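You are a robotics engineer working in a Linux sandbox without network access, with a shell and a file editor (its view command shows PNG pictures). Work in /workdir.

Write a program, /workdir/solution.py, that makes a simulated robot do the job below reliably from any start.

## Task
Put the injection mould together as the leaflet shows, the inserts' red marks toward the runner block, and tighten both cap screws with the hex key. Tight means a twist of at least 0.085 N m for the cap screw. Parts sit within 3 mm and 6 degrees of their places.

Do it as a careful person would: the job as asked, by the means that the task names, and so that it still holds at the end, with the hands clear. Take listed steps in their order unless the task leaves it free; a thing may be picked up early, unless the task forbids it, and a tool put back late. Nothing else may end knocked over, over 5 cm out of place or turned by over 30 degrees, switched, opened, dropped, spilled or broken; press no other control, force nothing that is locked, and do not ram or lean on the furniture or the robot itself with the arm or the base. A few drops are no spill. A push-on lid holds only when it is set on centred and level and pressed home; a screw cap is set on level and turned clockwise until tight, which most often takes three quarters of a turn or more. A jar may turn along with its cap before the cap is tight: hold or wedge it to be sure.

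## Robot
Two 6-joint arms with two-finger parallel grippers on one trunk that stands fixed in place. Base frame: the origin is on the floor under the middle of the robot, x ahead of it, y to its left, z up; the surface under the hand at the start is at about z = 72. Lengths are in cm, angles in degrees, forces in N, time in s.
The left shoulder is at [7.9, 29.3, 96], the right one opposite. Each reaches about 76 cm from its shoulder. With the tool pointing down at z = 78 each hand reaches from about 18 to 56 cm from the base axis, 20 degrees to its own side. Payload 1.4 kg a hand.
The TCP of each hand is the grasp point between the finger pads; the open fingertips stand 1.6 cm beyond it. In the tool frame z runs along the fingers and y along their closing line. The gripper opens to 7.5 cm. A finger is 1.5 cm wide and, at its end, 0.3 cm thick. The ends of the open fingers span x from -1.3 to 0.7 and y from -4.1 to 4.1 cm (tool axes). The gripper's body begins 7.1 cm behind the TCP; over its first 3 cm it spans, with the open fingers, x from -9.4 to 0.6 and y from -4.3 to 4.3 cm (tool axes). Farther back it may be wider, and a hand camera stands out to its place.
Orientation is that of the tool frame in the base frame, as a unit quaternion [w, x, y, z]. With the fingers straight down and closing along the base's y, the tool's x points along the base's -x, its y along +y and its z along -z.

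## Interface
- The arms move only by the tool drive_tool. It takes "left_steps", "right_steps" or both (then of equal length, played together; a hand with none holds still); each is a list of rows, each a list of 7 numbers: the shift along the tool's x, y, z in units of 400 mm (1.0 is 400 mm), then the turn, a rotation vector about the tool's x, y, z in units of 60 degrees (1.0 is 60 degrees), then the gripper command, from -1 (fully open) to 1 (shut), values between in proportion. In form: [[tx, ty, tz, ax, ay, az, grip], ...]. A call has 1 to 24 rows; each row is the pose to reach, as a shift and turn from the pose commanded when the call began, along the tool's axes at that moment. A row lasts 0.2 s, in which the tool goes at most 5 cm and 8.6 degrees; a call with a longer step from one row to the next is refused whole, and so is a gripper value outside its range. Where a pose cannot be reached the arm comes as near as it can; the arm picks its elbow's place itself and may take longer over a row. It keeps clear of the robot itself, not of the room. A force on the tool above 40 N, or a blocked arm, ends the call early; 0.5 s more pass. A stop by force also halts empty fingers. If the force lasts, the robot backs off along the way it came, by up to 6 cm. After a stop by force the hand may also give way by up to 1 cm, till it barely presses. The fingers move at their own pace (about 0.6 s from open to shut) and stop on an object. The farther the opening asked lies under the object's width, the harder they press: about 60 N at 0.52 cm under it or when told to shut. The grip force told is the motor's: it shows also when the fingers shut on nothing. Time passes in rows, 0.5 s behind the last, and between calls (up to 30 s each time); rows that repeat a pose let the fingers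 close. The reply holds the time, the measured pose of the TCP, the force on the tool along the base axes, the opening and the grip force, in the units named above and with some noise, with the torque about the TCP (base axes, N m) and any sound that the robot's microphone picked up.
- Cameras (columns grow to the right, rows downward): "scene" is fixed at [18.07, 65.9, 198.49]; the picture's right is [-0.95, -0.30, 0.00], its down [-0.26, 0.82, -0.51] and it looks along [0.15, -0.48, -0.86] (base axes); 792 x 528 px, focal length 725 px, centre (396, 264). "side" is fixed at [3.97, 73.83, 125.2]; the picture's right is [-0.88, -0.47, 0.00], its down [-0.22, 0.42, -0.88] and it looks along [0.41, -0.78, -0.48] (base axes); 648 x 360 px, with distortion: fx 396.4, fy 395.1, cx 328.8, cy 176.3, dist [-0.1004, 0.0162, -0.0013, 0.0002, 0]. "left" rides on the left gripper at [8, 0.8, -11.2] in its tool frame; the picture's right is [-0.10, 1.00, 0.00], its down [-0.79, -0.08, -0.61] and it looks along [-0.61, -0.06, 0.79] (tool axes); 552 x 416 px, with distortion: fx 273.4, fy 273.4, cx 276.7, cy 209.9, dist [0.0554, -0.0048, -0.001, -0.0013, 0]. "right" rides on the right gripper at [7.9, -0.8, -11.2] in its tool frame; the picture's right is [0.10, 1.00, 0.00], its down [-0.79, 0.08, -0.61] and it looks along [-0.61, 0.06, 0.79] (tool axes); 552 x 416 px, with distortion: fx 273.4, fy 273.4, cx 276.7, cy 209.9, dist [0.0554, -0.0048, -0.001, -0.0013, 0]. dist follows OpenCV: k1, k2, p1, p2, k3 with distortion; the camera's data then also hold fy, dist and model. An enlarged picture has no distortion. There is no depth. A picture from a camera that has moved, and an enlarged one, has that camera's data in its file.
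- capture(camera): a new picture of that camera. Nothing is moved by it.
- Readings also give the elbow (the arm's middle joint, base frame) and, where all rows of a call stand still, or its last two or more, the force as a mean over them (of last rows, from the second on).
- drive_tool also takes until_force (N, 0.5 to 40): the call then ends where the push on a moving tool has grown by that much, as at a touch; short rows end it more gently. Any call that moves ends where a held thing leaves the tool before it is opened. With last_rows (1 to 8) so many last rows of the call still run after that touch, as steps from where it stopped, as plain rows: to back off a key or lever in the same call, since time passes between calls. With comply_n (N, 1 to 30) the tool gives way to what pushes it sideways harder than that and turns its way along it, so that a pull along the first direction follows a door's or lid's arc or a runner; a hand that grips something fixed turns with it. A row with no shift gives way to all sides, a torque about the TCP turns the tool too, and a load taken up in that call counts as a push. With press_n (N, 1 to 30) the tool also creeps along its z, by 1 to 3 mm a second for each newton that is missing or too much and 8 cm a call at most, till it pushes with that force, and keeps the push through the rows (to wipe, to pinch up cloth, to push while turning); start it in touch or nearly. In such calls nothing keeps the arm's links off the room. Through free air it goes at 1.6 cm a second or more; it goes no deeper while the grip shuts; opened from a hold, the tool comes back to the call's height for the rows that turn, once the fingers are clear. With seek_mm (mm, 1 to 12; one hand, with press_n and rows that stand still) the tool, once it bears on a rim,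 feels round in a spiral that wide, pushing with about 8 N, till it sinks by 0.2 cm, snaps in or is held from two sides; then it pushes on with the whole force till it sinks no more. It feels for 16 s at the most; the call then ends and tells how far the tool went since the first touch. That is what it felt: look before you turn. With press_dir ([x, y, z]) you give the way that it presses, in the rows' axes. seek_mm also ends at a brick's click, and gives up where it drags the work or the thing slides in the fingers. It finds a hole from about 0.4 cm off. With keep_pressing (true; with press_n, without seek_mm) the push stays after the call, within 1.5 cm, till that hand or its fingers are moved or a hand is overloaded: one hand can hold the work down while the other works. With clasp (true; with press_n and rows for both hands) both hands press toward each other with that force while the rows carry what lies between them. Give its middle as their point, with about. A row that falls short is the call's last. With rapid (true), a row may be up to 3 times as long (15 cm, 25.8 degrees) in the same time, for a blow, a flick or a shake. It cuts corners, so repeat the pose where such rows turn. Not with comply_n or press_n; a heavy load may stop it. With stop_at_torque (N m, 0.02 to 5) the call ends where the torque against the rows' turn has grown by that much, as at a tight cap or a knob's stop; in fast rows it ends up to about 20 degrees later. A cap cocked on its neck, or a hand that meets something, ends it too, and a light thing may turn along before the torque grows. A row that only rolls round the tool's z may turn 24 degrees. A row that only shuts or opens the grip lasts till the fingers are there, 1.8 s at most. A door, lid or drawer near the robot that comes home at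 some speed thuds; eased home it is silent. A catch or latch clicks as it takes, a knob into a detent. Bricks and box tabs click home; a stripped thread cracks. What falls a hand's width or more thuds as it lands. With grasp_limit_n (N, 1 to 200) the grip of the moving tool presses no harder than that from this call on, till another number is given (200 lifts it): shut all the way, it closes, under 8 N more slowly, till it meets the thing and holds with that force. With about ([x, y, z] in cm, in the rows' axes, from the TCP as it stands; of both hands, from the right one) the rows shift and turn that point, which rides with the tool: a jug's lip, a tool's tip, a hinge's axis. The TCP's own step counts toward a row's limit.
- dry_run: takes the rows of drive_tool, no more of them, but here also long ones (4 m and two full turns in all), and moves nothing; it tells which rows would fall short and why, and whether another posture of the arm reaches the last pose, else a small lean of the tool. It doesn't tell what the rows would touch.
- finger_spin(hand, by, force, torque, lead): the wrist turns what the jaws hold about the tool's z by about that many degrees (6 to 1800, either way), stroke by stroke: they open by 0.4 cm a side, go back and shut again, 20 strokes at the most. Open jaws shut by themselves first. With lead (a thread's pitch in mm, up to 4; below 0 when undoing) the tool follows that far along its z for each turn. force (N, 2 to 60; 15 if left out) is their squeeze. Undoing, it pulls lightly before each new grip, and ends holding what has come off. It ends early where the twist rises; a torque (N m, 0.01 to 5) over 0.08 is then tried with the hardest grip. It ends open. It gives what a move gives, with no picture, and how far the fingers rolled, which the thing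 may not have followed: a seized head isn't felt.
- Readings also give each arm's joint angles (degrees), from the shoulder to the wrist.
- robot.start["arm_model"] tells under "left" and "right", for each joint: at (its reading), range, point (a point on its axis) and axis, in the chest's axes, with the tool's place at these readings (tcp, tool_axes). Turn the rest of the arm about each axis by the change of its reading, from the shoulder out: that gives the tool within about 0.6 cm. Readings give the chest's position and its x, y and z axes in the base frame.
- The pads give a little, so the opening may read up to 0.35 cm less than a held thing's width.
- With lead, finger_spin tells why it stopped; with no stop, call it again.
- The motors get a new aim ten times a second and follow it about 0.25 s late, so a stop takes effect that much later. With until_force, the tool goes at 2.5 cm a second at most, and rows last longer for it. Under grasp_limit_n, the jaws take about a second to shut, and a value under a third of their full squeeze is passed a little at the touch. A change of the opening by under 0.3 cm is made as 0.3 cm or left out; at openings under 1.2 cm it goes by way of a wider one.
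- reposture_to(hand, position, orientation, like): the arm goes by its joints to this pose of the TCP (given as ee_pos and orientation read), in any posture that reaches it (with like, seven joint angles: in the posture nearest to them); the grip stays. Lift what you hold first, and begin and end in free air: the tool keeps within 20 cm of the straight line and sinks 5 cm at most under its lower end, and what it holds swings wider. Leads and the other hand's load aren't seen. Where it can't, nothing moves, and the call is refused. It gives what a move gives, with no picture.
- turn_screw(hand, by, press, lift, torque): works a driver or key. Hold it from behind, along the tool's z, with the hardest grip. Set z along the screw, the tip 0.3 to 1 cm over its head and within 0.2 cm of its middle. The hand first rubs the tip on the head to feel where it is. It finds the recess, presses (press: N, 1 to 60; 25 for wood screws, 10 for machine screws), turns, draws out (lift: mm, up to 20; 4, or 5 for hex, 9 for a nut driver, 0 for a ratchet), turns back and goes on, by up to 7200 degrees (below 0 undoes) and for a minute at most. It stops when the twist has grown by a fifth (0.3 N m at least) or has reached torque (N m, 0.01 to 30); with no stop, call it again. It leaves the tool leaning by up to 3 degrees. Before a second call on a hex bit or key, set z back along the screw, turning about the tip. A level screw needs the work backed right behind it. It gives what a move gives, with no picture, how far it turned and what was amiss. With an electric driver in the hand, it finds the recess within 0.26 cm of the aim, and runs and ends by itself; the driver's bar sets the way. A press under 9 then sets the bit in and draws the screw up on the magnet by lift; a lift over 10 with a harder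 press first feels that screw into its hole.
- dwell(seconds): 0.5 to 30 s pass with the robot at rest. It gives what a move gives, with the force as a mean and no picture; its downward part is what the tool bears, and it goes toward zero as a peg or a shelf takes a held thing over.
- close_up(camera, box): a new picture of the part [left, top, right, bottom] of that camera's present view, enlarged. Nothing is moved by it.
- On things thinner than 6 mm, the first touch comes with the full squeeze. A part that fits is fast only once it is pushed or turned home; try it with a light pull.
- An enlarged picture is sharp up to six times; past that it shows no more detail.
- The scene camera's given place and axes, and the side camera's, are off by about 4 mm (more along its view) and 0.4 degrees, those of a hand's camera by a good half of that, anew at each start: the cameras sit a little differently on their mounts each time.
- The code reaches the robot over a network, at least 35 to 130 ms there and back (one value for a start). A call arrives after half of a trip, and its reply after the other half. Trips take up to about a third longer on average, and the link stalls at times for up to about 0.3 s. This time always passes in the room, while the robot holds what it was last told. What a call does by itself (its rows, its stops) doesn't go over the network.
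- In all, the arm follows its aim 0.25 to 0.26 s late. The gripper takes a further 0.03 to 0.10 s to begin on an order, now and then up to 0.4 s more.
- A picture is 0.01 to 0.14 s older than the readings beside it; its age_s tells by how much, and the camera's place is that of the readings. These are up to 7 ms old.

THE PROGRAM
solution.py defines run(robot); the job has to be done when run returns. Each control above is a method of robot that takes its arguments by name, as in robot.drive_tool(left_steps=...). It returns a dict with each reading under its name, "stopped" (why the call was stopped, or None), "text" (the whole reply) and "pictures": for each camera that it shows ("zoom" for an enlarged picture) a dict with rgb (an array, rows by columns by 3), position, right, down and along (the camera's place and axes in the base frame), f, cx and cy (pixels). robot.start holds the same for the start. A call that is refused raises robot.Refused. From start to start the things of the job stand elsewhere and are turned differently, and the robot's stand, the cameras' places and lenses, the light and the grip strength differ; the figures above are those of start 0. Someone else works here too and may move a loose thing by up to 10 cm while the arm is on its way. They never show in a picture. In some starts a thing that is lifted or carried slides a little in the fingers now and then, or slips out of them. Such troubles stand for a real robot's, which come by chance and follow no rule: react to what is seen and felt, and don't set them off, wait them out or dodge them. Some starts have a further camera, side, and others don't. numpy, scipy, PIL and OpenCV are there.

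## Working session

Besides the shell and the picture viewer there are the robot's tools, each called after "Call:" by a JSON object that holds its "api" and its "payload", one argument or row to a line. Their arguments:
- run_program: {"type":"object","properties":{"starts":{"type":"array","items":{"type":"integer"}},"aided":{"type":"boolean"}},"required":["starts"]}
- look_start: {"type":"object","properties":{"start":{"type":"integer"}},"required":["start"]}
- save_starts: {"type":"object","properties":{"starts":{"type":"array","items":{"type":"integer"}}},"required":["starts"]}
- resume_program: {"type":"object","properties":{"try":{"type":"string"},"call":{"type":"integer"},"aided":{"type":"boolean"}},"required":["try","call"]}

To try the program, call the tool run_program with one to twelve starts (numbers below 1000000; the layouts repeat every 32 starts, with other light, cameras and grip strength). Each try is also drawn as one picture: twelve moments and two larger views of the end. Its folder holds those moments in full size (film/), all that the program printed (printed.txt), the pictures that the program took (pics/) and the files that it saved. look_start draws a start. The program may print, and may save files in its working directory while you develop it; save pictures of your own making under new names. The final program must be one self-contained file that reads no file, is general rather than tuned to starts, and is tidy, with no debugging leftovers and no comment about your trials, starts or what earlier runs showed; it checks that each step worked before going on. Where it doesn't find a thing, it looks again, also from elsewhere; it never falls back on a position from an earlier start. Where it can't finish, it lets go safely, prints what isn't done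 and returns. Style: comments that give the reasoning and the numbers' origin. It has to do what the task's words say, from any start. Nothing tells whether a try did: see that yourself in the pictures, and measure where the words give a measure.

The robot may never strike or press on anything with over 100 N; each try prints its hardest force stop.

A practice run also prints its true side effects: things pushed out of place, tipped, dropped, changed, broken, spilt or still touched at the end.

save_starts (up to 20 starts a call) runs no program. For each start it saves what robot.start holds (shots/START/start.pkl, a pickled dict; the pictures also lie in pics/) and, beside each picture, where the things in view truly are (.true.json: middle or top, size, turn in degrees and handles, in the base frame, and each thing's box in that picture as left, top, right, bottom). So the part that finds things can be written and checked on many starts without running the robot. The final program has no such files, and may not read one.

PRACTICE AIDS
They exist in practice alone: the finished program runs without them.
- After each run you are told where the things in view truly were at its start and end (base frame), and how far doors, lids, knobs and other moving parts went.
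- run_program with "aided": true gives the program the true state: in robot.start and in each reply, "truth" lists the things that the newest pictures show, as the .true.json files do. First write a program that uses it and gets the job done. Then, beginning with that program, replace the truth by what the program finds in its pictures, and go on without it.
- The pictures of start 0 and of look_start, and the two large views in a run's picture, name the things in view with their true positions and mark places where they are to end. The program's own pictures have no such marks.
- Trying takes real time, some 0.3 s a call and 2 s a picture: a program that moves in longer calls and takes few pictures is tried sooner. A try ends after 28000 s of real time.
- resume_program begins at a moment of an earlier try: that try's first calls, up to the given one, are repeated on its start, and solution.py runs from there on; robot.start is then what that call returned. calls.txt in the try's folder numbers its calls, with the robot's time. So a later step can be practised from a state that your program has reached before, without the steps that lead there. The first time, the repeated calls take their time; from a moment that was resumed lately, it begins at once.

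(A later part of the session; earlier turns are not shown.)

```bash
cd /workdir && cat src/45_room.py src/47_plan.py src/50_bench.py
```

```text
# ---------------------------------------------------------------- keeping clear

# What stands round the station, in its frame and a little enlarged: the trolley's tray
# that overhangs the table, the leaflet on its stand, and the wall.
FURNITURE = [box((7, 90), (50.5, 110), (33, 42)), box((10, 90), (58, 110), (-5, 42)),
             Solid([(x, y, z) for y in (-27, 25) for x, z in ((22.5, -1), (35.5, 27), (50, 27), (50, -1))]),
             box(span(90), (-90, -59.2), (-5, 90))]
# The beam that carries the arms, and the mast on it, in the base frame.
TRUNK = [box((-7, 17), span(43), (80, 86)), box((-7, 6), span(6), (86, 170))]
# Balls that cover the arm: the link, the place on it, and the radius.
ARM_BALLS = ([(1, (0, 0, z), 4.5) for z in (19, 26.4)] + [(2, (x, 0, 6), 3.8) for x in (4, 9, 14, 19)]
             + [(3, (0, 0, 0), 4.2), (3, (6, 0, -WRIST_DROP), 3.8), (4, (0, 0, 0), 3.5), (5, (0, 0, -4), 3.3)])


@functools.lru_cache(None)
def hand_points(opening, side):
    """Points on the hand, each with the room that it needs: more far from the fingertips,
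    since an error in the hand's lean shows there."""
    rim = np.array([(0.6, -6.1, 2.9), (0.6, -3.5, 1.75), (0.6, -1.13, 0.77), (0.6, 1.6, 0.3), (-0.5, 1.6, 0.3), (-1.4, 0.7, 0.45),
                    (-3.05, -1.7, 0.9), (-5.1, -3.5, 1.2), (-7, -4.5, 1.2), (-9.4, -5.1, 1.0)])
    rim = np.r_[rim, (rim[1:] + rim[:-1]) / 2]
    points = [(x, way * (opening / 2 + t), z) for x, z, thickness in rim for t in (0, thickness) for way in (-1, 1)]
    points += itertools.product((-9.4, -6, -2.5, 0.6), (-5, -2.5, 0, 2.5, 5), (-7,))
    points += itertools.product((-9.4, 0.6), (-5, 5), (-10,))
    points = np.array(points)
    room = 0.04 * np.linalg.norm(points - (0, 0, 1.6), axis=1)
    camera = [(8.3, 0.8 * side, -11.5, 1.9), (5, 0.5 * side, -11.5, 0.9)]
    return np.r_[np.c_[points, room], camera]


def arm_balls(arm, q):
    frames = links(arm.side, q + arm.offsets)
    return np.array([[*at(arm.base, at(frames[link], place)), radius] for link, place, radius in ARM_BALLS])


class Surroundings:
    """All that one arm, with what it holds, has to keep clear of. Alone, it counts on the other arm's making way."""

    def __init__(self, bench, arm, ignore=None, alone=False):
        self.arm = arm
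        other = bench.other(arm)
        parts = [p for p in bench.parts if p.T is not None and p is not ignore and p is not arm.held]
        self.ground = Crowd([(s, np.eye(4)) for s in bench.mat.shape.solids])
        self.things = Crowd([(s, b.T) for b in [bench.racks, bench.bolster] + parts for s in b.shape.solids]
                            + [(s, np.eye(4)) for s in FURNITURE] + [(s, arm.base) for s in TRUNK])
        self.small = np.concatenate([p.points() for p in parts] + [at(bench.racks.T, bench.racks.shape.edges[::12, :3])])
        q = other.parked if alone else other.q
        hand = at(other.tool(q), [(-4.4, 0, -7), (0, 0, -1), (8, 0, -11)])
        self.balls = np.r_[arm_balls(other, q), np.c_[hand, (7, 5, 3)]]

    def room(self, q, opening, load=True):
        """How far (cm) the arm at these readings is from the ground, and from all else."""
        arm, opening = self.arm, round(opening, 1)
        T, hand = arm.tool(q), hand_points(opening, arm.side)
        balls = np.r_[np.c_[at(T, hand[:, :3]), hand[:, 3]], arm_balls(arm, q) + (0, 0, 0, 0.5)]
        if load and arm.held is not None:
            balls = np.r_[balls, np.pad(at(T @ arm.grasp, arm.held.kind.points), ((0, 0), (0, 1)))]
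        centres, radii = balls[:, :3], balls[:, 3]
        near = at(inv(T), self.small[np.linalg.norm(self.small - T[:3, 3], axis=1) < 14])
        room = [(self.things.clearance(centres) - radii).min(),
                (np.linalg.norm(centres[::3, None] - self.balls[:, :3], axis=2) - radii[::3, None] - self.balls[:, 3]).min() - 3]
        room += [s.clearance(near).min() for s in hand_shape(opening).solids if len(near)]
        return (self.ground.clearance(centres) - radii).min(), min(room)

    def passable(self, a, b, margin=1.6):
        """Whether the straight way between two sets of joint angles is free. The margin covers the
        lag and play of a moving arm; where an end is tighter, the way may not be tighter still."""
        n = int(np.abs((b - a) * (1, 1, 0.8, 0.5, 0.4, 0.25)).sum() / 2) + 2
        way = np.linspace(a, b, n + 1)
        for k in sorted(range(1, n), key=lambda k: -(k & -k)):      # coarse to fine
            if min(self.room(way[k], self.arm.opening)) < min(margin, 0.3 * min(k, n - k)):
                return False
        return True

    def route(self, goal):
        """Joint angles to pass through on the way to the goal, or None."""
        arm = self.arm
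        if self.passable(arm.q, goal):
            return [goal]
        ways = [[arm.joints(shift(0, 0, rise) @ arm.tool(q)) for q in (arm.q, goal)] for rise in (3, 6, 10, 15)]
        chance = np.random.default_rng(0)
        for size in np.linspace(0.3, 2, 150):
            # Drawing the upper arm back both lifts the hand and brings it in.
            change = size * chance.normal((0, -12, 3, 0, 0, 0), (6, 10, 10, 12, 6, 12))
            ways.append([arm.q + change, goal + change] if chance.random() < 0.6 else [(arm.q + goal) / 2 + 1.5 * change])
        for way in ways:
            way = [q for q in way if leeway(q) > 0 and min(self.room(q, arm.opening)) > 1.6]
            if way and all(self.passable(a, b) for a, b in zip([arm.q] + way, way + [goal])):
                return way + [goal]
        return None
# ---------------------------------------------------------------- which hand, which grasp, and where to change it

HOVER = 3.5        # the hand comes down and goes up over this height, straight
CARRY_COST = 6     # of one more picking up and setting down, against the costs below


class Move:
    """One carry: the part's pose at either end is turned so that the grasp fits it as it is."""

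    def __init__(self, arm, grasp, begin, end, opening, last):
        self.arm, self.grasp, self.begin, self.end, self.opening, self.last = arm, grasp, begin, end, opening, last


def pose_costs(arm, T):
    """Favours an upright hand with level jaws, and joints well inside their ranges."""
    lean = np.arccos(np.clip(-T[..., 2, 2], -1, 1)) / RAD
    sideways = np.arcsin(np.clip(T[..., 2, 1], -1, 1)) / RAD
    q = arm.joints(T)
    spare = np.minimum(leeway(q), leeway(arm.joints(shift(0, 0, HOVER) @ T)))
    cost = (lean / 35) ** 2 + (sideways / 14) ** 2 + 3 * np.clip(1 - spare / 14, 0, 1) ** 2 + 0.3 * (q[..., 5] / 90) ** 2
    cost += (np.maximum(52 - q[..., 2], 0) / 9) ** 2     # a nearly straight elbow swings far for a small step
    lowest = (T[..., 2, :] @ np.array([(-9.4, 0, -5.1, 1), (9.5, 0, -10, 1)]).T).min(-1) - 5 * np.abs(T[..., 2, 1])
    return np.where((spare > 2) & (lean < 62) & (np.abs(sideways) < 24) & (lowest > TABLE), cost, NEVER)


def hand_room(around, T, width):
    """The widest useful opening for taking or leaving a part at this tool pose, and the cost of being cramped."""
    heights = [around.arm.joints(shift(0, 0, rise) @ T) for rise in (0, HOVER / 2, HOVER)]
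    best, shut = (NEVER, None), around.room(heights[0], width, load=False)
    for spare, cost in ((1.8, 0), (1.2, 0.5), (0.7, 1.5)):
        opening = min(width + spare, 7.5)
        ground, room = np.min([around.room(q, opening, load=False) for q in heights] + [shut], 0)
        if ground > -0.15 and room > 0.02:
            best = min(best, (cost + 4 * max(0.0, 1 - room / 0.5), opening), key=lambda b: b[0])
            if room > 0.5:
                break
    return best


def stopovers(bench, part, count=4):
    """Poses on the mat for laying a part down: clear of all else, and handy for the arms."""
    things = Crowd([(s, b.T) for b in [bench.racks, bench.bolster] + bench.lying_about(part) for s in b.shape.solids])
    grid = np.array([(x, y, 0.3) for x in np.arange(-13, 14) for y in np.arange(-39, 40)])
    edge = np.minimum(np.minimum(grid[:, 0] - MAT_X[0], MAT_X[1] - grid[:, 0]), MAT_Y[1] - np.abs(grid[:, 1]))
    room = np.minimum(things.clearance(grid), edge + 1) - min(part.kind.radius, 4)
    ahead = at(inv(bench.arms[0].base), grid)
    far = np.max([np.hypot(ahead[:, 0] - 6, ahead[:, 1] - 30 * side) for side in (1, -1)], 0)
    score = np.minimum(room, 4.5) - 0.25 * np.maximum(far - 46, 0) - 0.5 * np.maximum(29 - ahead[:, 0], 0)
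    score[room < 1] = -NEVER
    spots = []
    while len(spots) < count and score.max() > -NEVER:
        spots.append(grid[score.argmax()] * (1, 1, 0))
        score[np.linalg.norm(grid - spots[-1], axis=1) < 7] = -NEVER
    poses = [shift(spot) @ S @ rest for spot, rest in itertools.product(spots, part.kind.rests)
             for S in about_axis(1 if part.kind.round and abs(rest[2, 2]) > 0.9 else 12)]
    return [T for T in poses if things.clearance(at(T, part.kind.skin)).min() > 1]


def plan_moves(bench, part, goal, shunned=()):
    """The cheapest carries, four at most, that take the part to the goal; None if there are none.
    Reach is tested for all poses at once, room only for those that a plan would use."""
    kind = part.kind
    stops = [part.T, goal] + stopovers(bench, part)
    ways = list(itertools.product(bench.arms, kind.grasps))
    poses = np.array(stops)[:, None] @ kind.turns                    # stop, turn
    cost = np.stack([pose_costs(arm, poses @ grasp.G) + grasp.cost / 2 for arm, grasp in ways], 1)
    if kind is not KEY:
        cost[1] += np.array([grasp.mould for _, grasp in ways])[:, None]
    cost[1, :, poses[1, :, 2, 2] * goal[2, 2] < 0] = NEVER
    for k, (arm, grasp) in enumerate(ways):
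        cost[0, k] += 3 * list(shunned).count((arm, grasp))
    around = {arm: Surroundings(bench, arm, ignore=part, alone=True) for arm in bench.arms}
    openings = {}
    for _ in range(1500):
        best = cost.min(2)                                           # stop, way
        reached, came = np.r_[0, np.full(len(stops) - 1, np.inf)], {}
        for _ in range(4):
            leaving = reached[:, None] + best
            arriving = leaving.min(0) + best + CARRY_COST
            for stop in np.flatnonzero(arriving.min(1) < reached - 1e-6):
                way = arriving[stop].argmin()
                came[stop] = (leaving[:, way].argmin(), way)
            reached = np.minimum(reached, arriving.min(1))
        if reached[1] >= NEVER:
            return None
        chain, stop = [], 1
        while stop:
            before, way = came[stop]
            chain.insert(0, [(s, way, cost[s, way].argmin()) for s in (before, stop)])
            stop = before
        untested = [key for ends in chain for key in ends if key not in openings]
        if not untested:
            return [Move(*ways[a[1]], poses[a[0], a[2]], poses[b[0], b[2]], (openings[a], openings[b]), b[0] == 1) for a, b in chain]
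        for key in untested:
            arm, grasp = ways[key[1]]
            cramped, openings[key] = hand_room(around[arm], poses[key[0], key[2]] @ grasp.G, grasp.width)
            cost[key] += cramped
    return None
# ---------------------------------------------------------------- the bench

PADS = np.array([0, 0, 1.1])       # where the fingers hold things, in the tool's frame
# How a held part may lie off the pose in which it was gripped, about the pads: it can't move along the closing line.
HELD_FAST, SLIPPED = spread(0.06, 0.03, 0.04, 0.5, 1.2, 0.6), spread(0.25, 0.04, 0.3, 1, 7, 1.5)


class Bench:
    def __init__(self, robot):
        self.robot = robot
        self.arms = [Arm(robot, "left"), Arm(robot, "right")]
        self.mat, self.racks, self.bolster = (Body(s(), np.eye(4)) for s in (mat_shape, racks_shape, bolster_shape))
        self.fixtures, self.mat.margin = [self.mat, self.racks, self.bolster], -0.15
        self.parts = [Part(kind) for kind in PARTS]
        self.chance = np.random.default_rng(0)
        for arm in self.arms:       # a first guess, till the station has been found: in the middle of the arms' reach
            arm.base = shift(-44, 14, -72.8)

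    def other(self, arm):
        return self.arms[arm is self.arms[0]]

    def lying_about(self, *but):
        held = [arm.held for arm in self.arms]
        return [p for p in self.parts if p.T is not None and p not in held and p not in but]

    # ---- moving

    def travel(self, arm, q):
        way = Surroundings(self, arm).route(q) if leeway(q) > 0 else None
        if way is None:
            raise Setback(f"no free way for the {arm.name} arm")
        path = [arm.q]
        for corner in way:
            # Rows of about 3 cm or 7 degrees; a rest at each corner keeps the lagging arm from cutting it.
            n = int(np.abs((corner - path[-1]) / (4, 4, 5, 6, 6, 7)).max()) + 1
            ease = np.linspace(0, 1, n + 3)[1:]
            path += list(path[-1] + np.outer(ease - 0.1 * np.sin(2 * np.pi * ease), corner - path[-1]))
        if not arm.follow(path[1:]):
            raise Setback(f"the {arm.name} arm was stopped: {arm.reply['stopped']}")

    def go(self, arm, T):
        self.park(self.other(arm))
        self.travel(arm, arm.joints(T))

    def park(self, arm):
        if np.abs(arm.q - arm.parked).max() > 5:
            self.travel(arm, arm.parked)

    # ---- seeing

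    def missing(self):
        return [p for p in self.parts if p.T is None]

    def measure_mount(self, arm):
        """The camera sits some millimetres off its given place; the fingertips show where."""
        arm.set_grip(3.2)
        fingers = Body(hand_shape(round(arm.opening, 2)), np.eye(4))
        view = arm.picture(at(arm.tool(), [(0.6, -2.4, 1.6), (0.6, 2.4, 1.6), (0.6, 0, -2.5)]), 0.6)
        view.T, view.hiders = arm.mount, []
        found = align(view, [fingers], spread(0.25, 0.25, 0.35, 0.2, 0.2, 0.2), [], camera=True)[1] > 0.7
        if found:
            arm.mount = view.T
        return found

    def look(self, arm, points=None, border=1.0):
        """Takes a picture, and sets the arm's pose right by what it shows of the station."""
        covariance, H = arm.camera_doubt()
        view = arm.picture(points, border)
        if arm.held is not None:
            view.hiders.append(Body(arm.held.shape, inv(arm.mount) @ arm.grasp, margin=0.15))
        # A scrap of the mat's edge in an enlarged picture would mislead more than it tells.
        marks = self.fixtures[points is not None:] + [p for p in self.lying_about() if p.fitted and not p.kind.round]
        good, share, information = align(view, marks, covariance, self.lying_about(*marks), camera=True)
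        view.located = good > 20 and share > 0.45
        if view.located:
            arm.correct(view.T, information, covariance, H)
        view.T = arm.camera()
        return view

    def track(self, view, part, doubt):
        """Sets a part's pose right from a picture. False, and no change, if it isn't about there."""
        before = part.T
        good, share, information = align(view, [part], doubt, self.fixtures + self.lying_about(part))
        if good < 12 or share < 0.5:
            part.T = before
            return False
        part.doubt = np.linalg.inv(np.linalg.inv(doubt) + information / 2)
        return True

    def measure_grasp(self, arm, view):
        """Sets the held part's pose in the hand right. False if it isn't seen there any more."""
        part, view.hiders = arm.held, view.hiders[:1]
        fits = []
        for doubt in (HELD_FAST, SLIPPED):
            part.T = arm.tool() @ arm.gripped
            if self.track(view, part, carried(doubt, inv(arm.gripped) @ shift(PADS))):
                fits.append((part.match - 0.12 * (doubt is SLIPPED), doubt is SLIPPED, part.T))
            if part.match > 0.75 or part.seen < 70:
                break
        if fits:
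            _, slipped, part.T = max(fits, key=lambda f: f[0])
            arm.grasp = inv(arm.tool()) @ part.T
            if slipped:
                arm.gripped = arm.grasp
        part.T = arm.tool() @ arm.grasp
        return bool(fits)
```

```bash
cd /workdir && cat src/55_finding.py
```

```text
# ---------------------------------------------------------------- finding the station and the parts

TABLE_AREA = ((-19.5, 24.0), (-56.0, 54.0))     # where a loose part can be, in front of the leaflet
DIRECTIONS = 8


class Evidence:
    """For each pixel and each direction, how much speaks for an edge there that nothing known explains."""

    def __init__(self, view, level, outlined=(), covered=()):
        self.view, self.level = view, level
        angles = np.arange(DIRECTIONS) * np.pi / DIRECTIONS
        across = (edge_response(view, level) @ np.float32([np.cos(angles), np.sin(angles)])) ** 2
        known = np.zeros(across.shape[:2], np.uint8)
        for body in outlined:
            for u, v in self.pixels(Outline(view, body, [], most=3000).uv):
                cv2.circle(known, (int(u), int(v)), 3, 1, -1)
        for body, T in [(b, b.T) for b in covered] + [(b, view.T @ b.T) for b in view.hiders]:
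            for solid in body.shape.solids:
                if at(inv(view.T) @ T, solid.corners)[:, 2].min() > 1:
                    hull = cv2.convexHull(self.pixels(view.project(at(T, solid.corners))))
                    cv2.polylines(cv2.fillConvexPoly(known, hull, 1), [hull], True, 1, 7)
        across[known > 0] = 0
        self.across = cv2.dilate(across, np.ones((3, 3)))
        # An edge of a shape gains where the picture has one, and loses where the picture is plain.
        gain = np.where(known[..., None] > 0, -0.1, self.across - 0.35).transpose(2, 0, 1)
        self.border = 60
        self.gain = np.pad(gain, ((0, 0), (self.border,) * 2, (self.border,) * 2), constant_values=-0.1).astype(np.float32)

    def pixels(self, uv):
        return np.round((uv + 0.5) / self.level - 0.5).astype(np.int32)

    def has_corners(self, points, reach):
        """Whether edges of two directions lie within reach (cm) of each point: a shadow's or a table's edge has one."""
        found = []
        for point, (u, v) in zip(points, self.pixels(self.view.project(points))):
            n = int(reach * self.view.scale(point) / self.level)
            best = self.across[max(v - n, 0):v + n + 1, max(u - n, 0):u + n + 1].max((0, 1), initial=0)
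            found.append(np.minimum(best, np.roll(best, DIRECTIONS // 2)).max() > 0.42)
        return np.array(found, bool)

    def scores(self, shape, poses, reach):
        """How well a shape fits at each pose, shifted across the view by up to reach (cm); and those shifted poses."""
        view, eye, middle = self.view, self.view.T[:3, 3], poses[:, :3, 3].mean(0)
        eyes = np.einsum("hji,hj->hi", poses[:, :3, :3], eye - poses[:, :3, 3])
        edges = np.array([visible_edges(shape, tuple(e)) for e in np.round(6 * unit(eyes)).tolist()])
        local = inv(view.T) @ poses
        begin, end = (view.pixels((p @ local[:, :3, :3].transpose(0, 2, 1) + local[:, None, :3, 3]).reshape(-1, 3))
                      for p in (edges[..., :3], edges[..., :3] + edges[..., 3:]))
        along, scale = end - begin, view.scale(middle)
        direction = np.round(np.arctan2(-along[:, 0], along[:, 1]) / np.pi * DIRECTIONS).astype(int) % DIRECTIONS
        n = min(int(reach * scale / self.level / 2) + 1, self.border // 4)
        _, rows, columns = self.gain.shape
        u, v = np.clip(self.pixels(begin) + self.border, 2 * n, (columns - 1 - 2 * n, rows - 1 - 2 * n)).T
        shifts = 2 * np.array(list(itertools.product(range(-n, n + 1), repeat=2)))
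        index = ((direction * rows + v) * columns + u).astype(np.int32)[:, None] + (shifts @ (1, columns)).astype(np.int32)
        length = (np.linalg.norm(along, axis=1) / scale).astype(np.float32).reshape(len(poses), 1, -1)
        total = (length @ self.gain.take(index).reshape(len(poses), -1, len(shifts)))[:, 0]
        moved = poses.copy()
        moved[:, :3, 3] = view.on_level(view.project(middle) + self.level * shifts, middle[2])[total.argmax(1)] - middle + poses[:, :3, 3]
        return total.max(1), moved


@functools.lru_cache(None)
def visible_edges(shape, toward):
    """Sixty-four pieces (beginning, extent) of the edges that a shape shows to a far eye."""
    eye = 30 * unit(toward)
    edges = shape.seen_from(eye)
    edges = edges[::max(1, len(edges) // 400)] * np.r_[np.ones(10), max(1, len(edges) // 400)]
    for solid in shape.solids:
        edges = edges[~solid.hides(edges[:, :3], eye, -0.04)]
    way = np.cumsum(edges[:, 10])
    picked = edges[np.searchsorted(way, (np.arange(64) + 0.5) / 64 * way[-1])]
    return np.c_[picked[:, :3], picked[:, 3:6] * way[-1] / 64]


def find_station(bench):
    """Looks for the bolster with the right hand's camera, and takes the station's frame from it."""
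    arm = bench.arms[1]
    for y, lean in ((-16, 15), (-8, 22), (-26, 8)):
        bench.travel(arm, joints_for(arm.side, pose(rot(-lean * Y) @ DOWN, (33, y, 97))))
        view = arm.picture()
        evidence, found = Evidence(view, 2), []
        grid = np.array([(x, y, 0) for x in range(-15, 16, 3) for y in range(-24, 25, 3)], float)
        for spot in grid[view.inside(view.project(grid), 20)]:
            poses = np.array([pose(rot(yaw * Z), spot) for yaw in range(-24, 25, 3)])
            scores, poses = evidence.scores(bench.bolster.shape, poses, 1.8)
            found.append((scores.max(), poses[scores.argmax()]))
        for _, T in sorted(found, key=lambda f: -f[0])[:3]:
            view.T = inv(T) @ arm.camera()
            good, share, information = align(view, bench.fixtures, spread(0.7, 0.7, 1, 2, 2, 2), [], camera=True)
            if good > 150 and share > 0.65:
                # How much of the turn is the station's and how much the arm's error is left to the filter.
                arm.base = shift(view.T[:3, 3] - arm.camera()[:3, 3]) @ arm.base
                arm.correct(view.T, information, *arm.camera_doubt())
                bench.arms[0].base = arm.base
                return
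    raise Setback("the bolster is nowhere to be seen")


def support(bench, points):
    """The height of what lies under each point: the table, the mat, or the top of what is fixed on it."""
    level = np.full(len(points), TABLE)
    for body in bench.fixtures + [p for p in bench.parts if p.fitted and not p.kind.round]:
        for solid in body.shape.solids:
            corners = at(body.T, solid.corners)
            over = ((points[:, :2] > corners[:, :2].min(0)) & (points[:, :2] < corners[:, :2].max(0))).all(1)
            level[over] = np.maximum(level[over], corners[:, 2].max())
    return level


def way_off_mat(point, reach):
    """The direction across the mat's edge, if that is within reach of the point."""
    beyond = np.array([MAT_X[0] - point[0], point[0] - MAT_X[1], MAT_Y[0] - point[1], point[1] - MAT_Y[1]])
    return (-X, X, -Y, Y)[beyond.argmax()] if abs(beyond.max()) < reach else None


def ways_to_lie(kind, spot):
    """A part across the mat's edge is tilted, a pin there maybe against it."""
    outward = way_off_mat(spot, min(kind.radius, 6) + 1)
    if outward is None:
        return kind.lies.copy()
    tilts = (0, 4, 8, 13) if kind is PLATE else (-16, 0, 9, 18, 30) if kind.radius < 2 else (0, 9, 18)
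    return np.concatenate([turn(tilt * np.cross(Z, outward)) @ kind.lies for tilt in tilts])


def best_unlike(kind, scores, poses, count):
    """The best-scored poses, no two of them turned alike."""
    found = []
    for _ in range(count):
        best = scores.argmax()
        found.append((scores[best], kind, poses[best]))
        alike = np.einsum("hij,sij->hs", poses[:, :3, :3], (poses[best] @ kind.turns)[:, :3, :3]).max(1) > 2.92
        scores = np.where(alike, -np.inf, scores)
    return found


def guesses(evidence, kinds, spot, reach, count=1):
    """The likeliest (score, kind, pose) of a part that is seen against this spot of the ground."""
    eye, found = evidence.view.T[:3, 3], []
    for kind in kinds:
        poses = ways_to_lie(kind, spot)
        middles = poses[:, :3, :3] @ kind.middle
        poses[:, :3, 3] = spot + np.outer(middles[:, 2] + poses[:, 2, 3], (eye - spot) / (eye - spot)[2]) - middles
        found += best_unlike(kind, *evidence.scores(kind.shape, poses, reach), count)
    return sorted(found, key=lambda f: -f[0])


def resting_doubt(part, sideways, turned, upward=0.05):
    """How unsure a lying part's pose is: it stays on what it rests on, and that is level except at the mat's edge."""
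    tilted = 0.8 if way_off_mat(part.middle(), part.kind.radius) is None else max(0.8, turned / 1.5)
    return carried(spread(sideways, sideways, upward, tilted, tilted, turned), inv(part.T) @ shift(part.middle()))


def settle(bench, part, way):
    """Moves a part that was seen along a line till it rests on something. Where all
    under it is level, it can only lie in one of its kind's ways, and is set so."""
    kind = part.kind
    for _ in range(3):
        skin = at(part.T, kind.skin)
        level = support(bench, skin)
        part.T = shift(way / way[2] * (level - skin[:, 2]).max()) @ part.T
        up = kind.ups[(kind.ups @ part.T[2, :3]).argmax()]
        if kind.round:      # it may have rolled by any angle
            up = np.r_[unit(part.T[2, :2]) * norm(up[:2]), up[2]]
        if np.ptp(level) < 0.1 and angle_between(up, part.T[2, :3]) < 9:
            part.T = part.T @ turn_about(kind.middle, swing(up, part.T[2, :3]))


def colour(view, points):
    return np.median(view.sample(view.project(points)[None])[0], 0) + 5


def has_its_colours(view, part):
    """Copper and brass are warm; pins, screws, ring and key nearly black; steel is neither warm nor the mat's green."""
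    inside = np.concatenate([s.centre + k * (s.corners - s.centre) for s in part.shape.solids for k in (0.2, 0.5, 0.8)])
    red, green, blue = colour(view, at(part.T, inside))
    if part.kind in (BRASS, RUNNER):
        return red > 1.35 * blue
    dark = red + green + blue < 2.1 * np.median(view.rgb[::8, ::8])
    return red < 1.35 * blue and (dark if part.kind in (CORE, SCREW, RING, KEY) else green < 0.57 * (red + blue))


def marks_agree(view, part):
    """Whether an insert's red marks show where its pose has them; one that stands shows them from all sides."""
    red, green, _ = colour(view, at(part.T, [(-1.9, y, 2.42) for y in (-1.3, -1, -0.7, 0.7, 1, 1.3)]))
    return part.kind is not INSERT or red > 1.1 * green or (part.lost and part.T[2, 2] < 0.8)


def certainty(bench, view, part):
    """The share of a fitted part's edges that the picture shows, lessened if one of its sides is
    wanting (a long straight edge would pass for a block) or if much of it is out of sight."""
    outline, points = view.outlines[0], part.points()
    sides = [outline.good[facing].mean() for way in circle(1.0, n=8)[:, :2]
             for facing in [outline.normal @ way > 0.6] if facing.sum() > 5]
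    shown = (view.inside(view.project(points)) & ~view.hidden(points, bench.fixtures[1:] + bench.lying_about(part))).mean()
    return has_its_colours(view, part) * marks_agree(view, part) * min(part.match, min(sides, default=0) + 0.35, shown + 0.3)


def identify(bench, arm, points, least):
    """Settles in an enlarged picture which missing part lies about these points, and how.
    Tells whether something was seen there that is worth another look."""
    missing = {p.kind: p for p in bench.missing() if p.lost or not p.kind.homes}
    for _ in range(2):
        view = arm.picture(points, 1.5)
        eye, middle = view.T[:3, 3], (points.min(0) + points.max(0)) / 2
        spot = view.on_level(view.project(middle), points[:, 2].min())[0]
        evidence = Evidence(view, max(1.0, view.scale(middle) / 15), bench.fixtures, bench.lying_about())
        fits = []
        for score, kind, T in guesses(evidence, missing, spot, 1.0, 8):
            part = missing[kind]
            part.T = T
            if score > 0 and len(fits) < 8 and has_its_colours(view, part) and bench.track(view, part, resting_doubt(part, 0.15, 4, 0.15)):
                settle(bench, part, eye - middle)
                if bench.track(view, part, resting_doubt(part, 0.05, 2)):
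                    fits.append(((part.match - 0.6) * part.length, certainty(bench, view, part), part, part.T))
            part.T = None
        if not fits:
            return False
        _, sure, part, T = max(fits, key=lambda f: (f[1] > least, f[0]))
        points = at(T, part.kind.points)
        if view.inside(view.project(points)).all():
            break
    if sure > least:
        part.T, part.only_view = T, None
        settle(bench, part, eye - middle)
        if way_off_mat(part.middle(), part.kind.radius + 0.7) is not None or part.lost:
            part.only_view = view
    return 0.4 < sure <= least


def in_plain_view(view, points, bodies=()):
    uv = view.project(points)
    near = np.linalg.norm(points - view.T[:3, 3], axis=1) < 42
    return near & view.inside(uv, 14) & (uv[:, 1] < 0.55 * view.height) & ~view.hidden(points, list(bodies))


def detect(bench, arm, view, least):
    """Finds what missing parts this picture shows: in their racks first, then lying loose. Returns the doubtful places."""
    for part in bench.missing():
        for T in part.kind.homes:
            points = at(T, part.kind.points)
            if in_plain_view(view, points).mean() > 0.9 and all(norm(p.middle() - at(T, part.kind.middle)) > 1 for p in bench.lying_about()):
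                part.T, near = T, arm.picture(points)
                if bench.track(near, part, spread(0.15, 0.15, 0.05, 1, 1, 1)) and part.match > least - 0.15 and has_its_colours(near, part):
                    break
                part.T = None
    kinds = {p.kind for p in bench.missing() if p.lost or not p.kind.homes}
    evidence = Evidence(view, 1, bench.fixtures, bench.lying_about())
    spots = table_grid(bench, 2.0)
    spots = spots[in_plain_view(view, spots) & ((spots[:, 2] <= 0) | any(p.lost for p in bench.missing()))]
    found = [g for spot in spots[evidence.has_corners(spots, 1.8)] for g in guesses(evidence, kinds, spot, 1.1)]
    tried, doubtful = [], []
    for score, kind, T in sorted(found, key=lambda f: -f[0]):
        middle = at(T, kind.middle)
        if score < 0.6 or len(tried) > 9:
            break
        taken = any(min(s.clearance(at(inv(p.T), middle)) for s in p.shape.solids) < 0.8 for p in bench.lying_about())
        if (not taken and all(norm(middle - other) > 2 for other in tried)
                and any(p.kind is kind for p in bench.missing()) and has_its_colours(view, Part(kind, T))):
            tried.append(middle)
            if identify(bench, arm, at(T, kind.points), least):
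                doubtful.append(middle)
    return doubtful


def table_grid(bench, step):
    grid = np.array([(x, y, 0) for x in np.arange(*TABLE_AREA[0], step) for y in np.arange(*TABLE_AREA[1], step)])
    grid[:, 2] = support(bench, grid)
    return grid


def look_toward(bench, spot, variety, arms, unlike=None):
    """Takes a camera to where it has the spot 26 cm off and clear of the fingers, and
    if possible from another side than the eye `unlike`. Returns its arm, or None."""
    options, around = [], {}
    for arm in arms:
        sight = at(arm.mount, 26 * unit([0, -0.42, 1]))
        poses = np.array([pose(R, spot - R @ sight) for R in
                          (rot(yaw * Z) @ rot(-lean * Y) @ DOWN for yaw in range(-120, 121, 15) for lean in (-12, 0, 12, 24, 36))])
        costs = pose_costs(arm, poses) + variety * bench.chance.random(len(poses)) + np.abs(arm.joints(poses) - arm.q).max(1) / 150
        if unlike is not None:
            costs += 60 * np.maximum(unit((poses @ arm.mount)[:, :3, 3] - spot) @ unit(unlike - spot) - 0.6, 0) ** 2
        options += [(cost, arm, T) for cost, T in zip(costs, poses) if cost < NEVER and T[2, 3] > 9]
    for _, arm, T in sorted(options, key=lambda o: o[0]):
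        if arm not in around:
            around[arm] = Surroundings(bench, arm, alone=True)
        if min(around[arm].room(arm.joints(T), arm.opening)) > 3:
            bench.go(arm, T)
            return arm
    return None


def second_look(bench, part):
    """One picture doesn't tell whether a part is on the mat, beside it or tilted over its edge.
    A second one from another side does. If that shows no such part, it counts as lost."""
    kind, first, middle = part.kind, part.only_view, part.middle()
    sight = unit(middle - first.T[:3, 3])
    points = np.r_[part.points() + sight, part.points() - sight]
    for count in range(3):
        arm = look_toward(bench, middle, 2.5 * count, bench.arms, first.T[:3, 3])
        if arm is None or not bench.look(arm).located:
            continue
        views, others = [first, arm.picture(points)], bench.lying_about(part)
        evidence = [Evidence(v, max(1.0, v.scale(middle) / 15), bench.fixtures, others) for v in views]
        turned = ways_to_lie(kind, middle)
        turned[:, :3, 3] = middle - turned[:, :3, :3] @ kind.middle
        layers = [shift(depth * sight) @ turned for depth in np.arange(-1.2, 1.3, 0.3)]
        scores = np.concatenate([sum(e.scores(kind.shape, poses, 0.2)[0] for e in evidence) for poses in layers])
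        fits = []
        for _, _, T in best_unlike(kind, scores, np.concatenate(layers), 6):
            part.T = T
            fit(views, [part], part, T, np.linalg.inv(resting_doubt(part, 0.3, 9, 0.3)), bench.fixtures + others, 14)
            T, sure, worth = part.T, [], 0
            for view in views:      # each camera's place is a little off, so each picture is judged by itself
                seen = bench.track(view, part, spread(0.05, 0.05, 0.05, 0.3, 0.3, 0.3))
                sure.append(certainty(bench, view, part) if seen else 0)
                part.T, worth = T, worth + (part.match - 0.5) * part.length
            if min(sure) > 0.6:
                fits.append((worth, T))
        if fits:
            part.T, part.only_view = max(fits, key=lambda f: f[0])[1], None
            return settle(bench, part, Z)
    part.T, part.only_view, part.lost = None, None, True


def search(bench, enough, near, rounds=3):
    """Looks over the table, from a place outward, till enough() has been found. Each round
    looks from other sides, and is a little less particular."""
    def settled():
        if enough():
            for part in bench.lying_about():
                if part.only_view is not None:
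                    second_look(bench, part)
        return enough()
    cells = table_grid(bench, 3.0)
    neighbours = np.linalg.norm(cells[:, None] - cells, axis=2) < 9
    for count in range(rounds):
        unseen, doubtful, second_looks = np.ones(len(cells), bool), [], 0
        while (doubtful or unseen.any()) and not settled():
            again = bool(doubtful)
            if again:
                spot, second_looks = doubtful.pop(), second_looks + 1
            else:
                worth = (neighbours @ unseen.astype(float)) * unseen * np.exp(-np.linalg.norm(cells - near, axis=1) / 20)
                spot = cells[worth.argmax()]
            unseen &= np.linalg.norm(cells - spot, axis=1) > 5
            arm = look_toward(bench, spot, 2.5 * (count + again), bench.arms)
            if arm is not None:
                view = bench.look(arm)
                doubtful += detect(bench, arm, view, 0.76 - 0.06 * count)
                doubtful = [d for k, d in enumerate(doubtful) if second_looks < 8 and all(norm(d - e) > 4 for e in doubtful[:k])
                            and not (again and norm(d - spot) < 4) and all(norm(d - p.middle()) > 2.5 for p in bench.lying_about())]
                unseen &= ~in_plain_view(view, cells + 0.5 * Z, bench.fixtures[1:] + bench.lying_about())
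        for part in bench.missing():
            part.lost = True
    return settled()
```

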